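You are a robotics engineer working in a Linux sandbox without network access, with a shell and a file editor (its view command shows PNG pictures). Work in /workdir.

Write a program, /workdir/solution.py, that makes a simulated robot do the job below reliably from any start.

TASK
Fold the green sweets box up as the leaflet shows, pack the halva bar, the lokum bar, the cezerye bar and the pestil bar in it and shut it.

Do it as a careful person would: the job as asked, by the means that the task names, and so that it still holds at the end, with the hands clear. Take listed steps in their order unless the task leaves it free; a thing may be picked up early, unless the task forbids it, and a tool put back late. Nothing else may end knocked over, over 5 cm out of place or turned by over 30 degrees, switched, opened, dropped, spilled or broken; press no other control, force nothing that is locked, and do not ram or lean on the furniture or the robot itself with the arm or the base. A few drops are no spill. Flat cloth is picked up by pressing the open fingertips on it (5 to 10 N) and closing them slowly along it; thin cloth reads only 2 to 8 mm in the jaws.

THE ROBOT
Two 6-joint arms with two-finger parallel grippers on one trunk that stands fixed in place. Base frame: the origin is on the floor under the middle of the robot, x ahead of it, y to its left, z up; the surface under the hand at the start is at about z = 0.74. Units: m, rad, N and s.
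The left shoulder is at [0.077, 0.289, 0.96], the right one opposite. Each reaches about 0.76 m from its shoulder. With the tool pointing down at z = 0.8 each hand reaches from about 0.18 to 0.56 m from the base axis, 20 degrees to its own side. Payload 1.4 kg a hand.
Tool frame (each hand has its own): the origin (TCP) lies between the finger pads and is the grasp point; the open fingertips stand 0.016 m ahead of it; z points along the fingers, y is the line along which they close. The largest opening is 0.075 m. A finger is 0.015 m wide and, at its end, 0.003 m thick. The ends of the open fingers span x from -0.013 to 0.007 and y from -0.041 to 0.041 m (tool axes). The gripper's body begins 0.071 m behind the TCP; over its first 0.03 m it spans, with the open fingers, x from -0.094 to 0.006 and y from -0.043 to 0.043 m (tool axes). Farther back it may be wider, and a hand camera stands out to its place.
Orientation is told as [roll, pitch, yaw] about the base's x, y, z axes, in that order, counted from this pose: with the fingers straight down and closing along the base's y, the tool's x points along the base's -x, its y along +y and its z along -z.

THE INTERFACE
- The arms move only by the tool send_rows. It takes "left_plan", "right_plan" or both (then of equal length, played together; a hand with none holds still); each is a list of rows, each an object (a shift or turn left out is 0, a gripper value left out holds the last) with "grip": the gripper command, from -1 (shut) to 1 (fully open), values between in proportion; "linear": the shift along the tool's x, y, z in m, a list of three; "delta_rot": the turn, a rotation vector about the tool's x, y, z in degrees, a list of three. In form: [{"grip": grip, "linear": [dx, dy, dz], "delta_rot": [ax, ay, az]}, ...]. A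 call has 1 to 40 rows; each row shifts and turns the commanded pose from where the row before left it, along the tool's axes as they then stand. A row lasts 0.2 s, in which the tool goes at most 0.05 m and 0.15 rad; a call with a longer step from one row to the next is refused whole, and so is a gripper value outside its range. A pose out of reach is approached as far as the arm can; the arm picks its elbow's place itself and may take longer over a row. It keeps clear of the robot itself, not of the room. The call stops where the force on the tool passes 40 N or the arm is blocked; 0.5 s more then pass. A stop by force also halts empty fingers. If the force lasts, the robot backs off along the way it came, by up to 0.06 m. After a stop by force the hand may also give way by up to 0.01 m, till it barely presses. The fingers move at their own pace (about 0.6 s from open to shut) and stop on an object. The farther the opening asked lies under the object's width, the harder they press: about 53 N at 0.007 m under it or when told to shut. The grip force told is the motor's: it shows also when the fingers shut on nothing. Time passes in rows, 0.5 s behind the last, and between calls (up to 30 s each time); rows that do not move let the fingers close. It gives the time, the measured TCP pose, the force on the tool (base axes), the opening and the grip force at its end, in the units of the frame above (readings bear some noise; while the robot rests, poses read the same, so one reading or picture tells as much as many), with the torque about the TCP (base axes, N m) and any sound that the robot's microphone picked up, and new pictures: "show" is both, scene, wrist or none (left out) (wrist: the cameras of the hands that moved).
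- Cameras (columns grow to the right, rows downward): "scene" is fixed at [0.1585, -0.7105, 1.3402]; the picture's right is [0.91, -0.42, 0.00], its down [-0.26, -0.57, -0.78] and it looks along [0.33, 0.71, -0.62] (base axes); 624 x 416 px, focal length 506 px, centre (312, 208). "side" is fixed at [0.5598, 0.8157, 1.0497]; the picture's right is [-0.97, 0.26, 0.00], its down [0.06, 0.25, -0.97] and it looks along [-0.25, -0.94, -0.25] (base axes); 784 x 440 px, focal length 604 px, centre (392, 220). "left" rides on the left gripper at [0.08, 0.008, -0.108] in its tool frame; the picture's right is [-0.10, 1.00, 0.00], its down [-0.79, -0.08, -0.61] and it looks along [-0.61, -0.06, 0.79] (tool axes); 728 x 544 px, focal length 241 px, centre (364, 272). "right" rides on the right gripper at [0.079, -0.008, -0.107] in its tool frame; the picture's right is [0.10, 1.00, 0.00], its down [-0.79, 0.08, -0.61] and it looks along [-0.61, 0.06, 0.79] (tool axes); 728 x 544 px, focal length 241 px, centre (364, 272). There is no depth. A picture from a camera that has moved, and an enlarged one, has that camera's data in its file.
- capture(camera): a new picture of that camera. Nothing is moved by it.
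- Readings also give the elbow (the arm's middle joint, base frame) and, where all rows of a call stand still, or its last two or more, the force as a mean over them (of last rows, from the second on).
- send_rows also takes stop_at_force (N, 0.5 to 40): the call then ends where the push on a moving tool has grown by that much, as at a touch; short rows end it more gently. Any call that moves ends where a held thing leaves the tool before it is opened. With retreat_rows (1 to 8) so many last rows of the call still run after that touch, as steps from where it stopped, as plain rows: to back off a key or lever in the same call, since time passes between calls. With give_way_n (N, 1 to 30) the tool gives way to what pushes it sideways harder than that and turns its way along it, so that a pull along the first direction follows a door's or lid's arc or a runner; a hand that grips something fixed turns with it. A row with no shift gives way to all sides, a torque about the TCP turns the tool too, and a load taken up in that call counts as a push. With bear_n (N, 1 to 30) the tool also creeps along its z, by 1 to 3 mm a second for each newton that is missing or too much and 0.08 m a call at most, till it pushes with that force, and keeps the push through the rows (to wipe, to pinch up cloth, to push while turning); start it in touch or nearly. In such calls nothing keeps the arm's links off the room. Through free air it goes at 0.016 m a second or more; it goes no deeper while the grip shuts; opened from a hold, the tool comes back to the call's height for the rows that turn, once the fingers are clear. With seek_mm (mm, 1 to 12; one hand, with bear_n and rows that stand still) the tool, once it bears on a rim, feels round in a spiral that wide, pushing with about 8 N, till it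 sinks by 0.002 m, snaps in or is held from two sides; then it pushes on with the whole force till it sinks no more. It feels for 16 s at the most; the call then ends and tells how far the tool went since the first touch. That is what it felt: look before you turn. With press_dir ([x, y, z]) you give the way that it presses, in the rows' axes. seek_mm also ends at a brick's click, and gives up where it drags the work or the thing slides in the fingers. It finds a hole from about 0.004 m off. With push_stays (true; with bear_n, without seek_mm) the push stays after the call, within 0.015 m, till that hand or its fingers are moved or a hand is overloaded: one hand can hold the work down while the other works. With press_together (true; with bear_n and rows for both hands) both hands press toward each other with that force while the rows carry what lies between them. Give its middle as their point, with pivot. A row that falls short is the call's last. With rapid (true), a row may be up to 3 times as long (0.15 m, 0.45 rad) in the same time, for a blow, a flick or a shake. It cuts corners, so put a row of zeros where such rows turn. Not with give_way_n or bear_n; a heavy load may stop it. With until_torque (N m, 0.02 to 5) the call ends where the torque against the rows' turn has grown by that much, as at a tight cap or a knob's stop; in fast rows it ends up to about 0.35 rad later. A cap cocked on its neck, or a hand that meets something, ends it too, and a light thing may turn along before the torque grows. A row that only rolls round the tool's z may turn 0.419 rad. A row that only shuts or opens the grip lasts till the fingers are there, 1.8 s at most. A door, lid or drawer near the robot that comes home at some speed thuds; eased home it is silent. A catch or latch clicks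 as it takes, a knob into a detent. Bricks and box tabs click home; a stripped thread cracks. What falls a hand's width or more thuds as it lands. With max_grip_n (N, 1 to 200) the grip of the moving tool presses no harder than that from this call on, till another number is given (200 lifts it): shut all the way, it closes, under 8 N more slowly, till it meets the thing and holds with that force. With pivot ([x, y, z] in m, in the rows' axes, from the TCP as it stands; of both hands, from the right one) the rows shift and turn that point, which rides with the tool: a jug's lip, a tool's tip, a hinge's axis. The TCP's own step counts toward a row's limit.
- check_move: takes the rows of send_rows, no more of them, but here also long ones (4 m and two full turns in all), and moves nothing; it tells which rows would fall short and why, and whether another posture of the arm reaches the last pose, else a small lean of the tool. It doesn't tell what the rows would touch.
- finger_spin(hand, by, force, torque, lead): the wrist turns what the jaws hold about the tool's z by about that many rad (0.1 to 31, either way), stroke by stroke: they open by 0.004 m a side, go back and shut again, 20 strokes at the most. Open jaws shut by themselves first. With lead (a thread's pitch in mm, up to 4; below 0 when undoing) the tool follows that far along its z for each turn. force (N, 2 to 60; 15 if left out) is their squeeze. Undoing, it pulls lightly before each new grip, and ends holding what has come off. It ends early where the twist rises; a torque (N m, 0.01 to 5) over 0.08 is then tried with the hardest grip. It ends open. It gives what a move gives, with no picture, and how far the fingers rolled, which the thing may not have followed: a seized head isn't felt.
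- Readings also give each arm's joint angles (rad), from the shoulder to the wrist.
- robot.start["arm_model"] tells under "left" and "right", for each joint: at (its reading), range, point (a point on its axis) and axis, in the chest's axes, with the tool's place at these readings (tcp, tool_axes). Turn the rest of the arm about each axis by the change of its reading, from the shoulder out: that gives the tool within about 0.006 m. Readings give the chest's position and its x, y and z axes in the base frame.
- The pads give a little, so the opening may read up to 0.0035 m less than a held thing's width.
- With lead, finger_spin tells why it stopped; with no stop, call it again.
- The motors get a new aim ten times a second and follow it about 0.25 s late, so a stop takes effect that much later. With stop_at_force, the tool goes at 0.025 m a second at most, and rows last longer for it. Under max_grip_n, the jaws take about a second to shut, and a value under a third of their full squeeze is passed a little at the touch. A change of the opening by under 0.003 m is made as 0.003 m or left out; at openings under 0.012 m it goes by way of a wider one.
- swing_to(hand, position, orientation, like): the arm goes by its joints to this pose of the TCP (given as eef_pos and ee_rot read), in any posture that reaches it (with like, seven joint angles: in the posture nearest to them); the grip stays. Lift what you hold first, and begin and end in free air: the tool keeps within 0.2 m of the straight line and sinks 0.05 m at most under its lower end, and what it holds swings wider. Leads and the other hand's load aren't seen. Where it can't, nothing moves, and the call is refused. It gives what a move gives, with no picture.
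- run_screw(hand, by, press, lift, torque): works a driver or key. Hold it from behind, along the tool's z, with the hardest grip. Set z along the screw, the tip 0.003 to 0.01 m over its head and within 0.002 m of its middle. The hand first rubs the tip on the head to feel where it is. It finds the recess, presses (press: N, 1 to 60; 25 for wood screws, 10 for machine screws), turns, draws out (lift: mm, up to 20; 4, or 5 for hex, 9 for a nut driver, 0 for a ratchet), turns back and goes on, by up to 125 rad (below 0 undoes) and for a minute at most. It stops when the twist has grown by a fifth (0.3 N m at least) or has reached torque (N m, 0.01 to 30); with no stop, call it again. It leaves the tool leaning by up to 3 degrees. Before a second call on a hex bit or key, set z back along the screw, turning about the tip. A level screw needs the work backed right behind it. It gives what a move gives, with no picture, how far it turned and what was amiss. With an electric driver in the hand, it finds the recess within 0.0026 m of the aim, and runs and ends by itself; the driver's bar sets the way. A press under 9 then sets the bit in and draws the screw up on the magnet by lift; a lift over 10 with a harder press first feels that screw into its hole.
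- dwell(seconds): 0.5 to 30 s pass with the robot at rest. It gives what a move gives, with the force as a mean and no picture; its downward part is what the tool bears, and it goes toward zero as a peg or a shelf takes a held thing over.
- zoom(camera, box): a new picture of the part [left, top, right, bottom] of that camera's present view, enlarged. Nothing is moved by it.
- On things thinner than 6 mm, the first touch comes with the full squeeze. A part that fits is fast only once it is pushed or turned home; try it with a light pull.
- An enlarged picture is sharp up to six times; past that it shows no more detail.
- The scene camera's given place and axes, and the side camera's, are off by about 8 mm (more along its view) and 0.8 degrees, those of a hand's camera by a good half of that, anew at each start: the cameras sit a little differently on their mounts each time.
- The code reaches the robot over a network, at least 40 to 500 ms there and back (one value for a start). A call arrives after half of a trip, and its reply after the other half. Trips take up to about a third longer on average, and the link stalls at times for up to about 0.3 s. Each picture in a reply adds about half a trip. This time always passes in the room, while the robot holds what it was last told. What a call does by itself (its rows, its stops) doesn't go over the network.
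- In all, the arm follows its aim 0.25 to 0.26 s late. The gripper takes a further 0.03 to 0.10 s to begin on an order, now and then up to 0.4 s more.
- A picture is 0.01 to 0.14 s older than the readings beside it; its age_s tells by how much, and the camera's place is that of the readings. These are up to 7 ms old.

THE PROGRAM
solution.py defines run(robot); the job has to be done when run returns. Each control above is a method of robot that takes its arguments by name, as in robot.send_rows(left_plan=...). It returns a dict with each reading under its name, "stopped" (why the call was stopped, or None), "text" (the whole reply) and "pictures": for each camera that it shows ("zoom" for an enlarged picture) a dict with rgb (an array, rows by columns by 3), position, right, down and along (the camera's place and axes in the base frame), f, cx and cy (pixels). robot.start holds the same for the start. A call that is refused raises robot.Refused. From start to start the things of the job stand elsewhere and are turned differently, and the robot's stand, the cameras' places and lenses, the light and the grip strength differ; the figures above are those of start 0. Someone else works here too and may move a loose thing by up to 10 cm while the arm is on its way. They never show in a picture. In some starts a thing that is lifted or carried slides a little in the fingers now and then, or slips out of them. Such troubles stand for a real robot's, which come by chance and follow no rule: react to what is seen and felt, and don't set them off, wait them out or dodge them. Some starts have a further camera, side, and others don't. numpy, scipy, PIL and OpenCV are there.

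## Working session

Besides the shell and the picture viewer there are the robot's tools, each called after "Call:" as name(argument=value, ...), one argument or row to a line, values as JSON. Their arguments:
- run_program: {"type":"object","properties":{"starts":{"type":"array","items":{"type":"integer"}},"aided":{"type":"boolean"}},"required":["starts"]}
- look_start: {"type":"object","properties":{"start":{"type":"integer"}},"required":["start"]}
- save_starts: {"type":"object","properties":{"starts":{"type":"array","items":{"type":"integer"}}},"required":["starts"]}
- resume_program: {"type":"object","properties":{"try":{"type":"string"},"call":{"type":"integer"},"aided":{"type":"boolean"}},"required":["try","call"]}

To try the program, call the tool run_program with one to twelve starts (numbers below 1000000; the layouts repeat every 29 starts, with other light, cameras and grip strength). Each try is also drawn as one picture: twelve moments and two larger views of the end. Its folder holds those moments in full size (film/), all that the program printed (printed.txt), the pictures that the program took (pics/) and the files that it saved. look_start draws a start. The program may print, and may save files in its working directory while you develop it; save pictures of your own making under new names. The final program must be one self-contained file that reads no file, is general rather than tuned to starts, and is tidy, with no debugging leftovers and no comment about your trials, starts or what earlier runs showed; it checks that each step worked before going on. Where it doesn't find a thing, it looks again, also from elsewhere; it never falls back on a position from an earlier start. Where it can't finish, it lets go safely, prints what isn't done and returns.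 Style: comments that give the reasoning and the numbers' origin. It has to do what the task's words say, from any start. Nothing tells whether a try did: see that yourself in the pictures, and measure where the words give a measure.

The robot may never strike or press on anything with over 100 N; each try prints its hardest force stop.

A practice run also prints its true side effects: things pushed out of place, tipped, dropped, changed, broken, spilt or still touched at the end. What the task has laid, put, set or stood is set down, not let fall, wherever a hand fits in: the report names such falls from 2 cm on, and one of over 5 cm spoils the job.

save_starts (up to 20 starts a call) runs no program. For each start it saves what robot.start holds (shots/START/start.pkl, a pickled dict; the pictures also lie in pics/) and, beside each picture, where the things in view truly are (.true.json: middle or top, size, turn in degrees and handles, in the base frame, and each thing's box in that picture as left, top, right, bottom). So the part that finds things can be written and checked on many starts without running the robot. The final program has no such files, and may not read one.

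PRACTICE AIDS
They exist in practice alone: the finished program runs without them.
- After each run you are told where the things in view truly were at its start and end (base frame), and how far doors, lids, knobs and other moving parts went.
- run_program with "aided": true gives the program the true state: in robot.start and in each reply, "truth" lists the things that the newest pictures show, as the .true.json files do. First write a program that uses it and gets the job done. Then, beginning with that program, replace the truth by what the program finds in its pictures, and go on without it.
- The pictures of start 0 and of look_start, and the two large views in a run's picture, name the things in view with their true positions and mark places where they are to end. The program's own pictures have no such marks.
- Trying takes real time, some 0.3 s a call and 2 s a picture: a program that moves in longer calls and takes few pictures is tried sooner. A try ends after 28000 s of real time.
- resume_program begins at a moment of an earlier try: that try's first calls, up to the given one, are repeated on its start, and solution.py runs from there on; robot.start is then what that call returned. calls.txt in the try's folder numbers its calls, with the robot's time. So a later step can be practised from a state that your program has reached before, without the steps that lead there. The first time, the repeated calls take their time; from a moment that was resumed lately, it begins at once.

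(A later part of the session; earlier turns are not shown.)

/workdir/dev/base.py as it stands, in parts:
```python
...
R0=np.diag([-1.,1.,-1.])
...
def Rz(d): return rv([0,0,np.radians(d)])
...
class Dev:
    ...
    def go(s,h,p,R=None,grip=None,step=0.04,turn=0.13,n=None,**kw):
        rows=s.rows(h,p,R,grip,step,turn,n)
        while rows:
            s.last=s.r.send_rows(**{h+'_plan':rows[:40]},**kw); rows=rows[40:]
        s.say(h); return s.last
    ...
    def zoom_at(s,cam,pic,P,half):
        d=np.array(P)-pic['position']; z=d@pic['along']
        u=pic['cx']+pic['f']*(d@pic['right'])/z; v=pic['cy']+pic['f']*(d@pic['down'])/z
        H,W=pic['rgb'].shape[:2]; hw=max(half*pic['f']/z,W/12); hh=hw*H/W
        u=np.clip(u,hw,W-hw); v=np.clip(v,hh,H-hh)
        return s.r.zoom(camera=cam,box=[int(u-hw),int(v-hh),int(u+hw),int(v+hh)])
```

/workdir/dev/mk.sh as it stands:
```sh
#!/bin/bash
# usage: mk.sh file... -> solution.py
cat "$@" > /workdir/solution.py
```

View /workdir/pics/a.png

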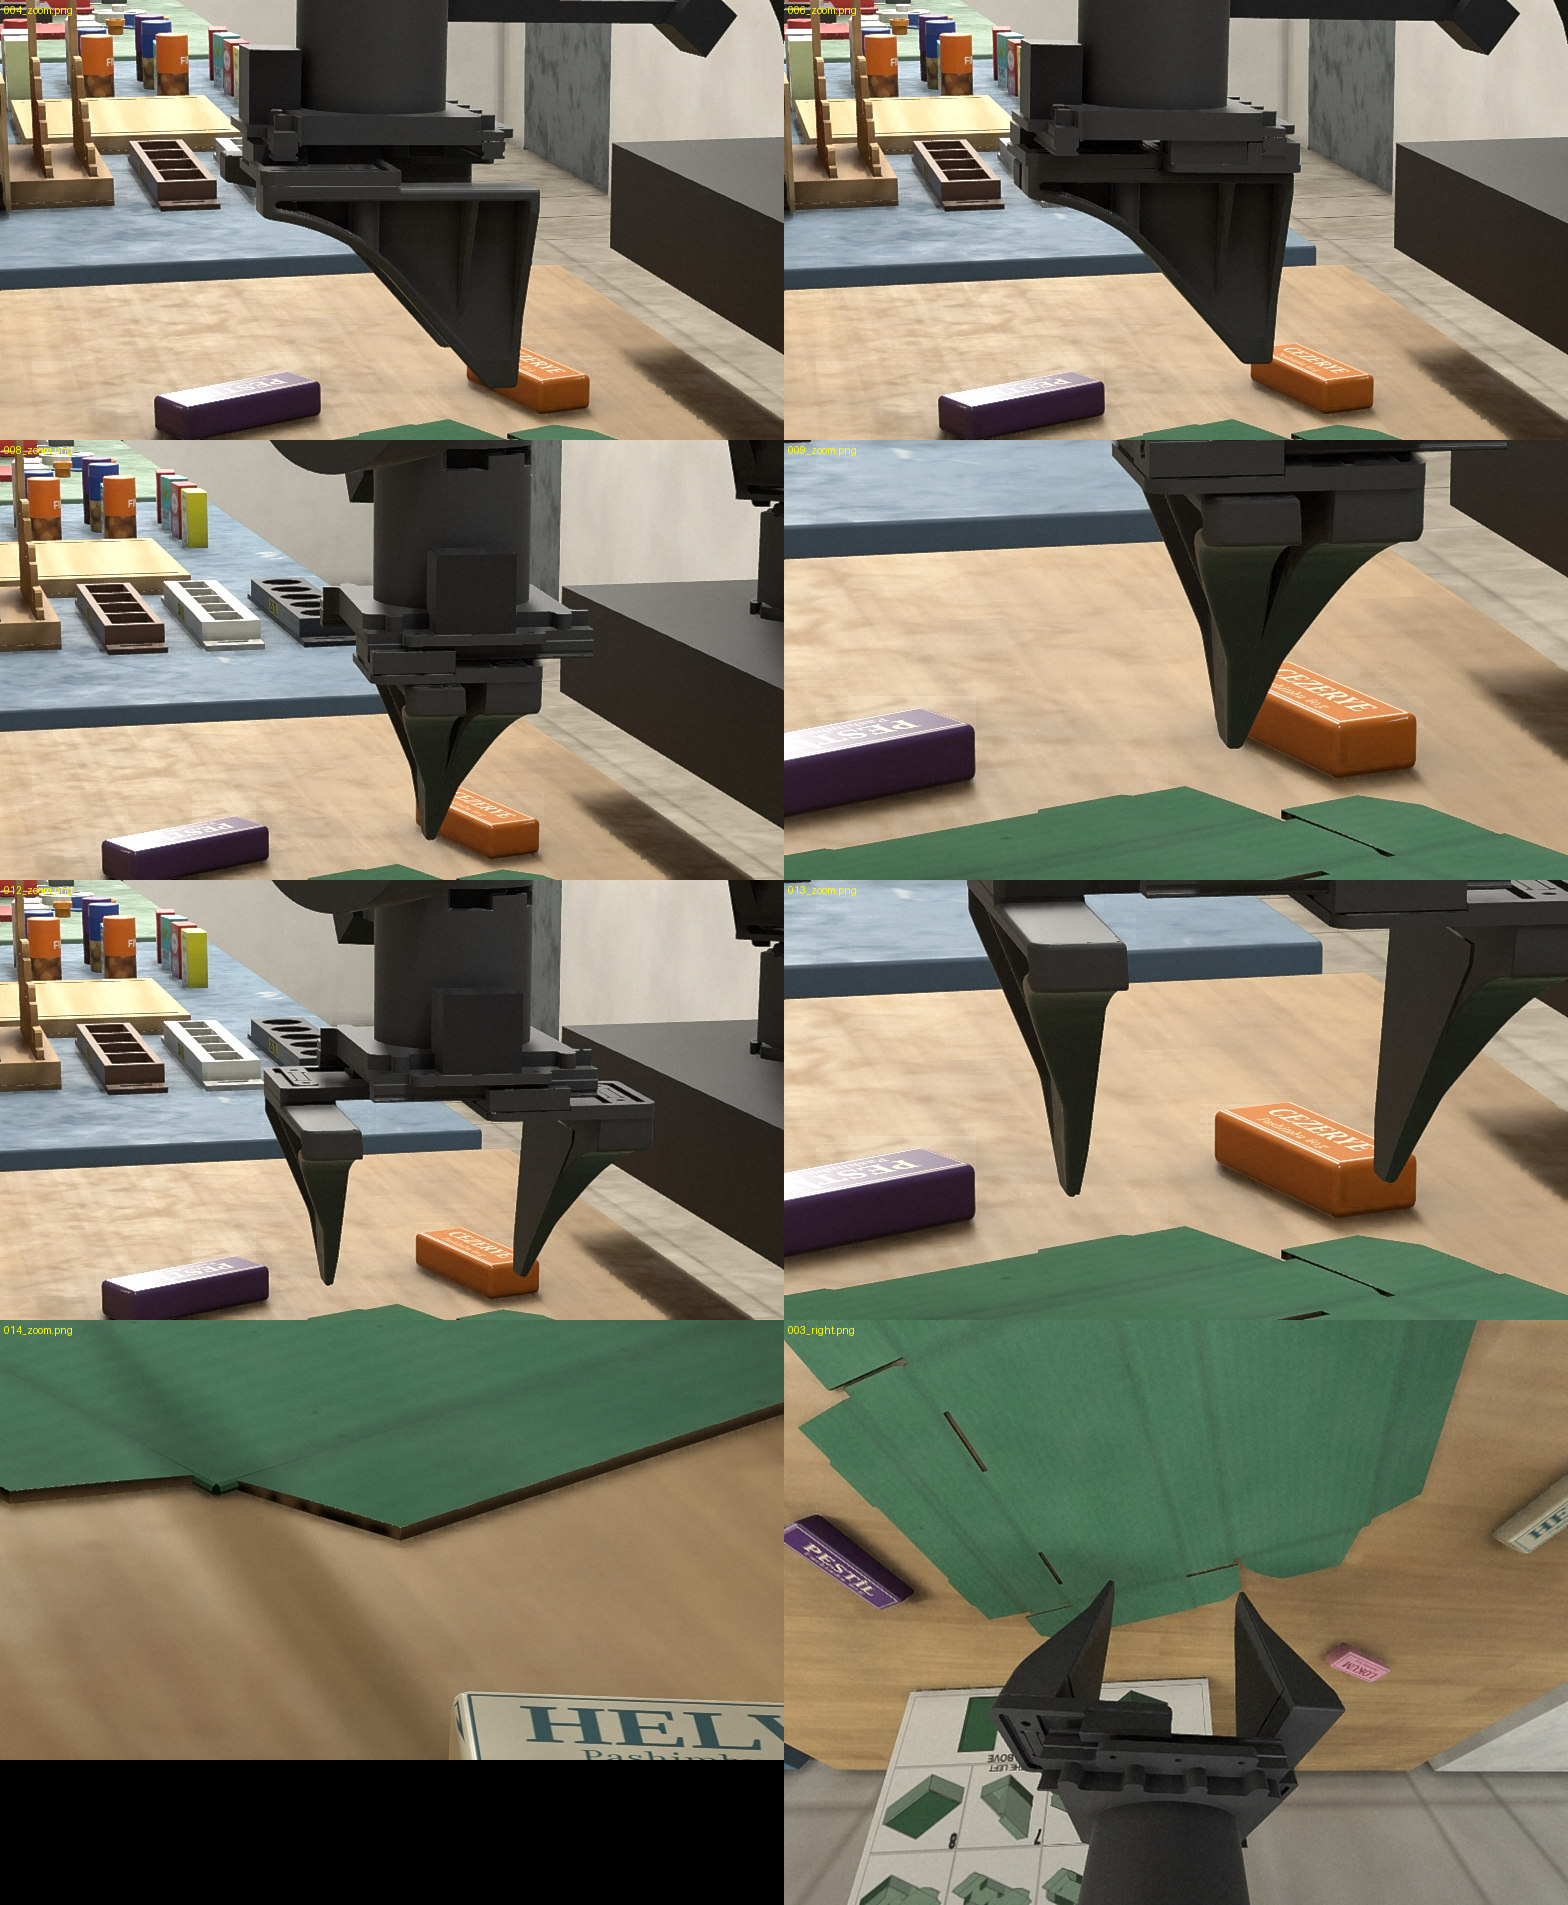

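```bash
cd /workdir; cat > dev/e2.py <<'EOF'
def run(robot):
    d=Dev(robot); S=robot.start['pictures']
    d.go('left',[0.2,0.55,1.0],R0)
    d.go('right',[0.2,-0.5,1.0],R0)
    b=[t for t in robot.start['truth'] if t['name']=='green sweets box'][0]
    print(robot.start['truth'])
    c=np.array(b['centre']); R=Rz(b['yaw'])
    d.zoom_at('scene',S['scene'],c+R@[0,0.05,0],0.3)
    for x in(-0.09,0.09):
        for y in(-0.11,0.05,0.2):
            d.zoom_at('scene',S['scene'],c+R@[x,y,0],0.1)
    d.zoom_at('side',S['side'],c+R@[0,0.05,0],0.3)
EOF
dev/mk.sh dev/base.py dev/e2.py
```

```text
(no output)
```

Call:
run_program(
  starts=[4],
  aided=true,
)

```text
start 4: the program ran to its end; ended at 6 s after 10 calls; force stops 0; side effects: none; picture: runs/005_start4/film.png
truly, at the start (base frame, m): green sweets box middle [0.32, 0.022, 0.741], turned 20.0 degrees; halva bar middle [0.332, 0.346, 0.749], turned -179.0 degrees; green sweets box inside top [0.319, 0.024, 0.743], turned 20.0 degrees; lokum bar middle [0.516, 0.29, 0.749], turned 154.0 degrees; cezerye bar middle [0.223, -0.355, 0.749], turned -102.0 degrees; pestil bar middle [0.42, -0.276, 0.749], turned 19.0 degrees; green sweets box back wall middle [0.289, 0.106, 0.741], turned to -0.0 degrees (shut 90.0, open 0.0); green sweets box lid middle [0.259, 0.185, 0.741], turned to -0.0 degrees (shut 90.0, open 0.0); green sweets box right back ear middle [0.4, 0.147, 0.741], turned to 0.0 degrees (shut 90.0, open 0.0); green sweets box right lid wing middle [0.36, 0.225, 0.741], turned to 0.0 degrees (shut 90.0, open 0.0); green sweets box left back ear middle [0.177, 0.064, 0.741], turned to 0.0 degrees (shut 90.0, open 0.0); green sweets box left lid wing middle [0.156, 0.15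, 0.741], turned to 0.0 degrees (shut 90.0, open 0.0); green sweets box right side middle [0.431, 0.064, 0.741], turned to 0.0 degrees (shut 90.0, open 0.0); green sweets box inner wall middle [0.368, -0.109, 0.741], turned to 0.0 degrees (shut 90.0, open 0.0); green sweets box left front ear middle [0.24, -0.105, 0.741], turned to -0.0 degrees (shut 90.0, open 0.0); green sweets box wall top middle [0.36, -0.086, 0.741], turned to -0.0 degrees (shut 90.0, open 0.0)
truly, at the end (base frame, m): green sweets box middle [0.32, 0.022, 0.741], turned 20.0 degrees; halva bar middle [0.332, 0.346, 0.749], turned -179.0 degrees; green sweets box inside top [0.319, 0.024, 0.743], turned 20.0 degrees; lokum bar middle [0.516, 0.29, 0.749], turned 154.0 degrees; cezerye bar middle [0.223, -0.355, 0.749], turned -102.0 degrees; pestil bar middle [0.42, -0.276, 0.749], turned 19.0 degrees; green sweets box lid flap middle [0.232, 0.259, 0.741], turned to 0.0 degrees (shut 90.0, open 0.0)
truly, parts that move: green sweets box back wall turns from 90 (shut) to 0 (open) degrees: -0 at the start, -0 to -0 on the way, -0 at the end; green sweets box lid turns from 90 (shut) to 0 (open) degrees: -0 at the start, -0 to -0 on the way, -0 at the end; green sweets box right back ear turns from 90 (shut) to 0 (open) degrees: 0 at the start, 0 to 0 on the way, 0 at the end; green sweets box right lid wing turns from 90 (shut) to 0 (open) degrees: 0 at the start, 0 to 0 on the way, 0 at the end; green sweets box left back ear turns from 90 (shut) to 0 (open) degrees: 0 at the start, 0 to 0 on the way, 0 at the end; green sweets box left lid wing turns from 90 (shut) to 0 (open) degrees: 0 at the start, 0 to 0 on the way, 0 at the end; green sweets box right side turns from 90 (shut) to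 0 (open) degrees: 0 at the start, 0 to 0 on the way, 0 at the end; green sweets box inner wall turns from 90 (shut) to 0 (open) degrees: 0 at the start, 0 to 0 on the way, 0 at the end
], 'size': [0.085, 0.032, 0.019], 'yaw': 154.0, 'tilt': 0, 'foot_top_z': [0.74, 0.759]}, {'name': 'cezerye bar', 'centre': [0.223, -0.355, 0.749], 'size': [0.085, 0.032, 0.019], 'yaw': -102.0, 'tilt': 0, 'foot_top_z': [0.74, 0.759]}, {'name': 'pestil bar', 'centre': [0.42, -0.276, 0.749], 'size': [0.085, 0.032, 0.019], 'yaw': 19.0, 'tilt': 0, 'foot_top_z': [0.74, 0.759]}, {'name': 'green sweets box back wall', 'centre': [0.289, 0.106, 0.741], 'moves': 'turns', 'axis': [0.94, 0.35, 0.0], 'pivot': [0.296, 0.085, 0.741], 'now': -0.0, 'shut_open': [90.0, 0.0]}, {'name': 'green sweets box lid', 'centre': [0.259, 0.185, 0.741], 'moves': 'turns', 'axis': [0.94, 0.35, 0.0], 'pivot': [0.281, 0.127, 0.741], 'now': -0.0, 'shut_open': [90.0, 0.0]}, {'name': 'green sweets box right back ear', 'centre': [0.4, 0.147, 0.741], 'handles': [[0.39, 0.163, 0.741]], 'moves': 'turns', 'axis': [0.94, 0.35, 0.0], 'pivot': [0.41, 0.123, 0.741], 'now': 0.0, 'shut_open': [90.0, 0.0]}, {'name': 'green sweets box right lid wing', 'centre': [0.36, 0.225, 0.741], 'handles': [[0.368, 0.239, 0.741]], 'moves': 'turns', 'axis': [0.35, -0.94, 0.0], 'pivot': [0.346, 0.217, 0.741], 'now': 0.0, 'shut_open': [90.0, 0.0]}, {'name': 'green sweets box left back ear', 'centre': [0.177, 0.064, 0.741], 'handles': [[0.179, 0.085, 0.741]], 'moves': 'turns', 'axis': [0.94, 0.35, 0.0], 'pivot': [0.185, 0.04, 0.741], 'now': 0.0, 'shut_open': [90.0, 0.0]}, {'name': 'green sweets box left lid wing', 'centre': [0.156, 0.15, 0.741], 'handles': [[0.141, 0.155, 0.741]], 'moves': 'turns', 'axis': [-0.35, 0.94, 0.0], 'pivot': [0.173, 0.153, 0.741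], 'now': 0.0, 'shut_open': [90.0, 0.0]}, {'name': 'green sweets box right side', 'centre': [0.431, 0.064, 0.741], 'moves': 'turns', 'axis': [0.35, -0.94, 0.0], 'pivot': [0.41, 0.056, 0.741], 'now': 0.0, 'shut_open': [90.0, 0.0]}, {'name': 'green sweets box inner wall', 'centre': [0.368, -0.109, 0.741], 'handles': [[0.373, -0.123, 0.741]], 'moves': 'turns', 'axis': [-0.94, -0.35, 0.0], 'pivot': [0.361, -0.089, 0.741], 'now': 0.0, 'shut_open': [90.0, 0.0]}, {'name': 'green sweets box left front ear', 'centre': [0.24, -0.105, 0.741], 'handles': [[0.256, -0.123, 0.741]], 'moves': 'turns', 'axis': [-0.94, -0.35, 0.0], 'pivot': [0.229, -0.078, 0.741], 'now': -0.0, 'shut_open': [90.0, 0.0]}, {'name': 'green sweets box wall top', 'centre': [0.36, -0.086, 0.741], 'moves': 'turns', 'axis': [-0.94, -0.35, 0.0], 'pivot': [0.358, -0.082, 0.741], 'now': -0.0, 'shut_open': [90.0, 0.0]}]
```

```bash
cd /workdir; cat > dev/rect.py <<'EOF'
import numpy as np,cv2,json,glob,sys
sys.path.insert(0,'dev')
from base import *
def load(f):
    p={k:(np.array(v) if isinstance(v,list) else v) for k,v in json.load(open(f[:-4]+'.json')).items()}
    p['rgb']=cv2.imread(f)[:,:,::-1].copy(); return p
def proj(p,P):
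    d=P-p['position']; z=d@p['along']
    return np.stack([p['cx']+p['f']*(d@p['right'])/z,p['cy']+p['f']*(d@p['down'])/z],-1)
if __name__=='__main__':
    fs=sorted(glob.glob('runs/005_start4/pics/*zoom.png'))
    c=np.array([0.32,0.022,0.7416]); R=Rz(20.4)
    k=4
    xs=np.arange(-165*k,165*k)/k/1000; ys=np.arange(295*k,-185*k,-1)/k/1000
    X,Y=np.meshgrid(xs,ys); P=c+np.stack([X,Y,0*X],-1)@R.T
    out=None
    for f in fs[:7]:
        p=load(f); print(p['f'],p['cx'],p['cy']); uv=(proj(p,P)-0.5).astype(np.float32)
        im=cv2.remap(p['rgb'],uv[...,0],uv[...,1],cv2.INTER_CUBIC)
        H,W=p['rgb'].shape[:2]
        ok=(uv[...,0]>2)&(uv[...,0]<W-3)&(uv[...,1]>2)&(uv[...,1]<H-3)
        if out is None: out=im
        else: out[ok]=im[ok]
    cv2.imwrite('pics/rect.png',out[:,:,::-1])
EOF
python3 dev/rect.py
```

```text
1076.4 267.8 237.1
3138.2 728.0 158.2
3213.7 378.0 451.0
3213.7 84.0 697.0
2893.7 320.1 -162.1
3123.6 -23.3 135.1
3183.1 -323.9 410.1
```

View /workdir/pics/rect.png

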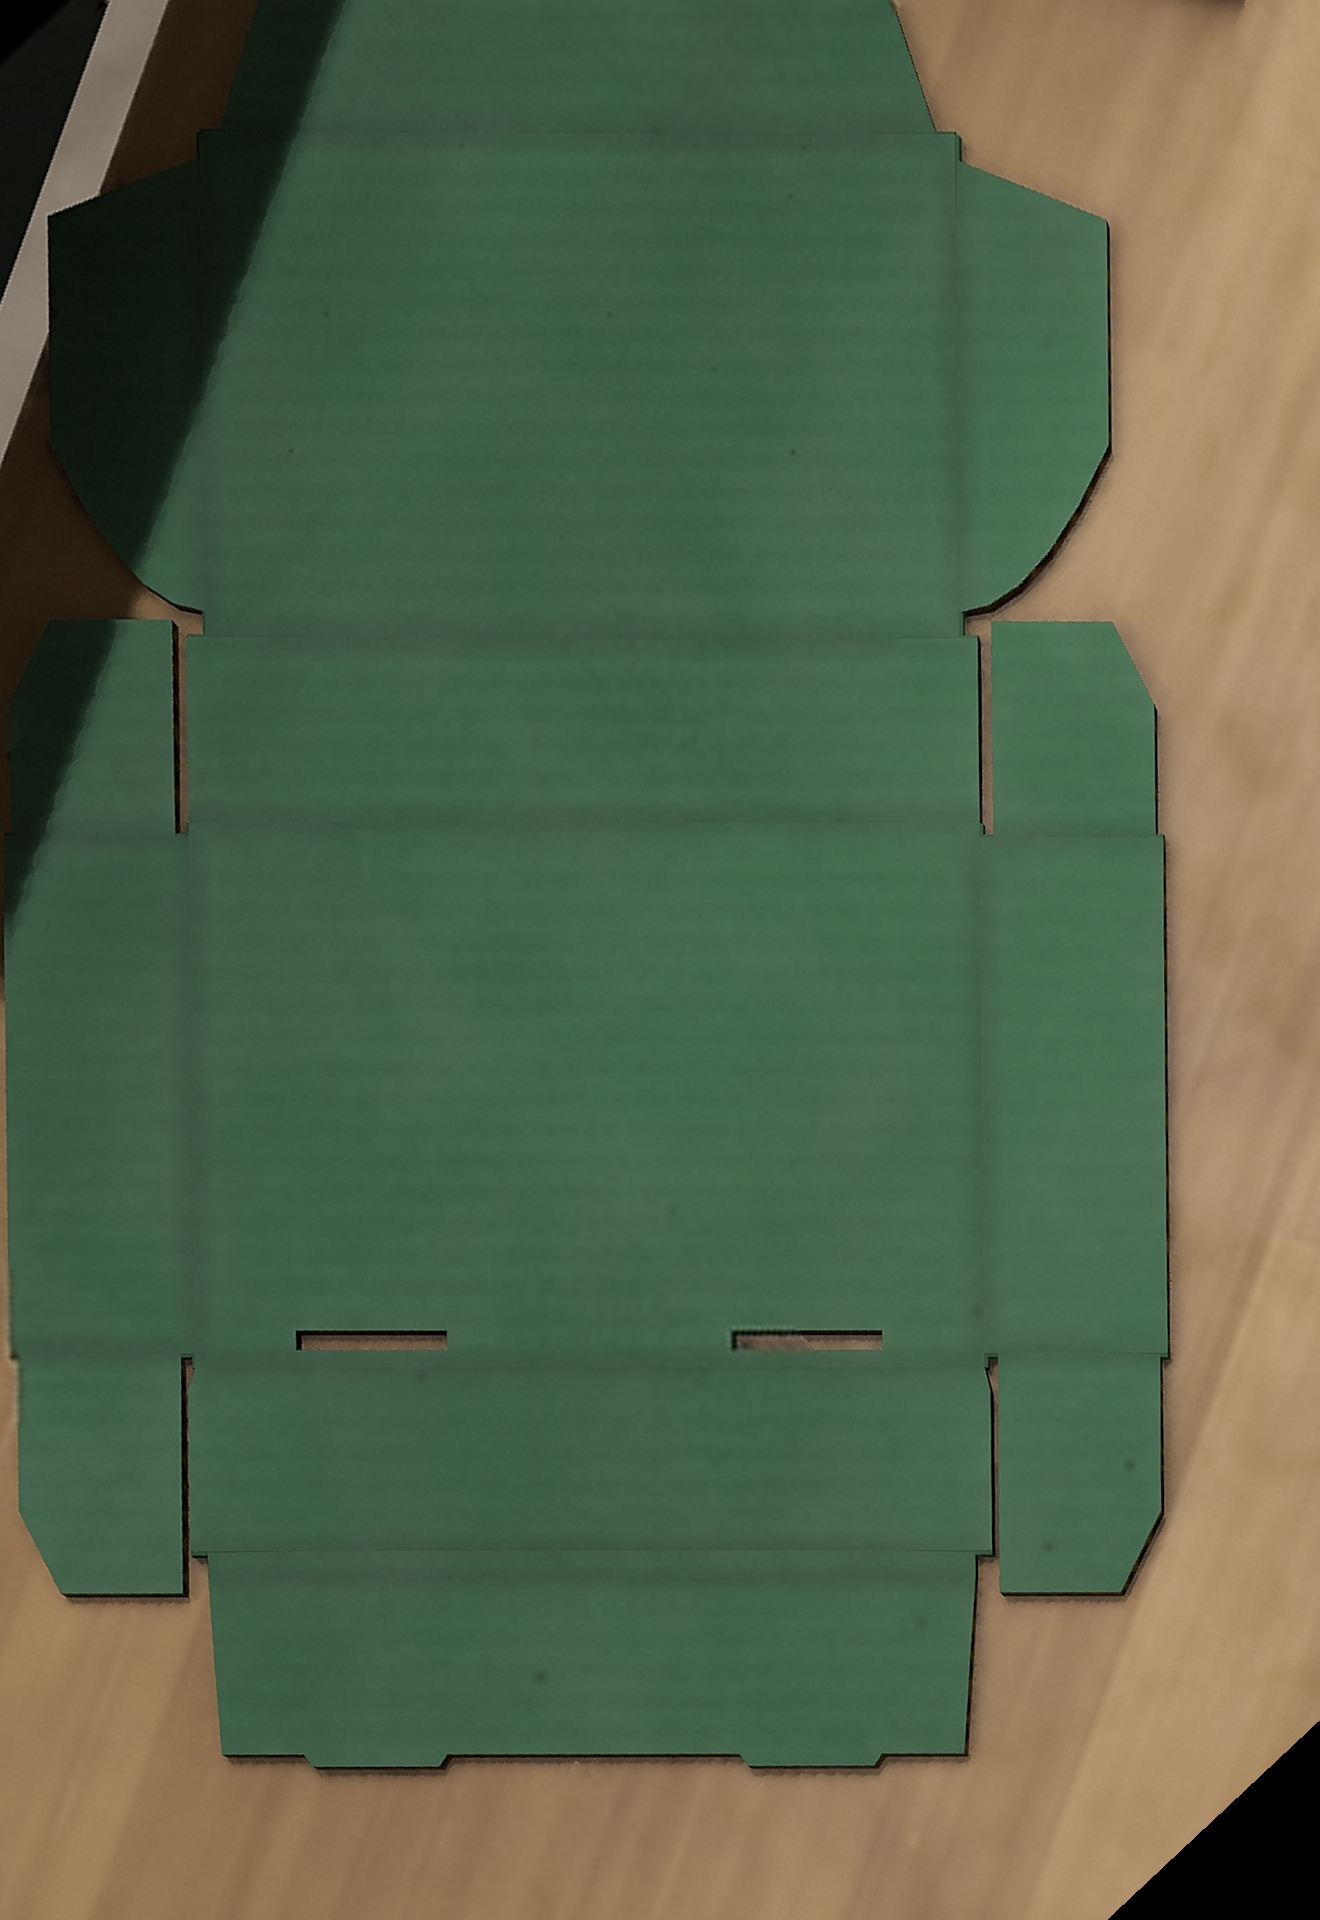

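```bash
cd /workdir; cat > dev/outl.py <<'EOF'
import cv2,numpy as np
from scipy.optimize import least_squares
im=cv2.imread('pics/rect.png').astype(float)
g=(im[...,1]-im[...,2])/(im[...,1]+im[...,2]+10)
m=(cv2.GaussianBlur(g,(0,0),1)>0.13).astype(np.uint8)
cs,h=cv2.findContours(m,cv2.RETR_CCOMP,cv2.CHAIN_APPROX_NONE)
pairs=[((1163,835),(5,833)),((1167,1355),(12,1355)),((956,133),(200,131)),((991,1552),(194,1552)),((965,1753),(222,1753)),((1107,222),(49,215)),((977,637),(188,636)),((1000,1591),(183,1592))]
ys={0:63.2,1:-63.2,2:234.5,3:-111.5,6:111.5}
def H(p): return np.array([[p[0],p[1],p[2]],[p[3],p[4],p[5]],[p[6]*1e-4,p[7]*1e-4,1]])
def ap(p,P): Q=np.c_[P,np.ones(len(P))]@H(p).T; return Q[:,:2]/Q[:,2:]
def res(p):
    r=[]
    for i,pr in enumerate(pairs):
        a,b=ap(p,np.array(pr,float)); r+=[a[0]+b[0],a[1]-b[1]]
        if i in ys: r+=[a[1]-ys[i]]
        if i in(0,1): r+=[a[0]-141.6]
    return r
s=least_squares(res,[.25,0,-146,0,-.25,270,0,0]); print(np.round(s.fun,1))
for c in cs:
    if len(c)<100: continue
    a=cv2.approxPolyDP(c,2.0,True)[:,0].astype(float)
    print(np.round(ap(s.x,a),1).tolist())
EOF
python3 dev/outl.py
```

```text
[-0.   0.1  0.2  0.2  0.2  0.1 -0.2 -0.2  0.1  0.4 -0.1  0.4 -0.1  0.1
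 -0.1 -0.2 -0.1 -0.6 -0.1  0.3  0.  -0.3  0.1]
[[-77.3, 266.0], [-86.9, 235.3], [-87.9, 234.1], [-92.3, 234.0], [-93.0, 233.1], [-93.1, 227.5], [-94.6, 226.3], [-109.8, 220.3], [-112.0, 220.1], [-129.1, 212.7], [-129.4, 158.0], [-121.5, 142.8], [-115.0, 133.1], [-105.3, 122.9], [-99.8, 119.5], [-93.9, 118.3], [-92.7, 116.3], [-92.5, 112.5], [-93.7, 111.2], [-95.7, 111.5], [-96.7, 110.7], [-96.4, 66.0], [-97.9, 62.9], [-99.3, 62.9], [-101.0, 64.8], [-101.2, 75.2], [-100.4, 76.0], [-100.4, 79.1], [-101.1, 81.1], [-100.4, 81.8], [-100.3, 84.7], [-101.3, 87.6], [-100.7, 99.8], [-101.3, 114.6], [-130.3, 114.5], [-140.0, 94.8], [-139.0, 93.1], [-138.6, 87.1], [-139.9, 83.9], [-139.3, 63.5], [-141.3, 62.8], [-141.9, 26.8], [-141.5, -41.4], [-140.4, -44.8], [-140.3, -63.0], [-138.6, -65.7], [-138.7, -79.3], [-139.5, -80.2], [-139.4, -101.4], [-129.4, -120.8], [-100.4, -120.8], [-100.6, -64.9], [-98.1, -64.0], [-96.4, -66.9], [-97.9, -71.7], [-98.1, -109.1], [-97.6, -112.0], [-94.4, -112.0], [-93.5, -113.7], [-91.8, -146.0], [-90.2, -160.1], [-73.4, -159.9], [-70.5, -160.6], [-67.8, -163.1], [-38.2, -162.9], [-35.5, -160.0], [34.7, -159.8], [38.1, -163.0], [68.3, -162.8], [70.7, -159.8], [89.9, -159.9], [90.9, -155.5], [91.8, -135.5], [92.6, -134.1], [92.4, -126.7], [93.4, -123.6], [92.7, -121.6], [93.7, -117.3], [93.3, -113.1], [94.8, -112.1], [98.2, -112.1], [97.4, -94.6], [98.1, -75.6], [96.7, -69.0], [96.7, -66.6], [97.7, -65.9], [97.7, -64.6], [99.9, -64.4], [100.4, -66.1], [100.6, -120.7], [128.8, -120.7], [139.1, -100.7], [139.2, -64.9], [141.4, -63.9], [140.9, -22.0], [141.5, -10.8], [140.9, 1.4], [141.6, 21.9], [140.9, 32.2], [141.5, 58.5], [141.3, 62.9], [140.0, 63.6], [139.3, 68.0], [139.1, 95.8], [129.5, 114.8], [100.5, 115.0], [100.5, 63.5], [98.3, 63.0], [97.5, 65.2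], [96.1, 66.4], [96.8, 110.8], [93.6, 111.8], [93.1, 112.7], [93.4, 118.4], [99.3, 119.8], [106.0, 124.5], [107.0, 124.5], [110.7, 129.4], [114.4, 132.6], [115.5, 135.2], [118.2, 137.9], [117.9, 138.9], [121.7, 143.3], [122.9, 147.2], [129.0, 158.0], [128.8, 212.6], [127.8, 213.6], [93.5, 227.4], [93.4, 233.0], [91.2, 234.4], [87.7, 234.4], [86.5, 235.9], [76.3, 266.8]]
[[-72.2, -59.6], [-71.7, -57.6], [-68.0, -56.9], [-36.0, -57.1], [-34.8, -58.4], [-34.6, -62.0], [-35.3, -62.7], [-70.5, -62.7], [-72.0, -61.8]]
[[35.0, -58.6], [36.5, -57.8], [46.7, -58.1], [48.2, -57.4], [43.6, -56.9], [47.0, -56.4], [70.5, -56.9], [72.0, -58.3], [72.0, -62.0], [71.2, -62.7], [55.8, -62.7], [52.6, -63.4], [36.9, -63.2], [35.4, -62.2]]
```

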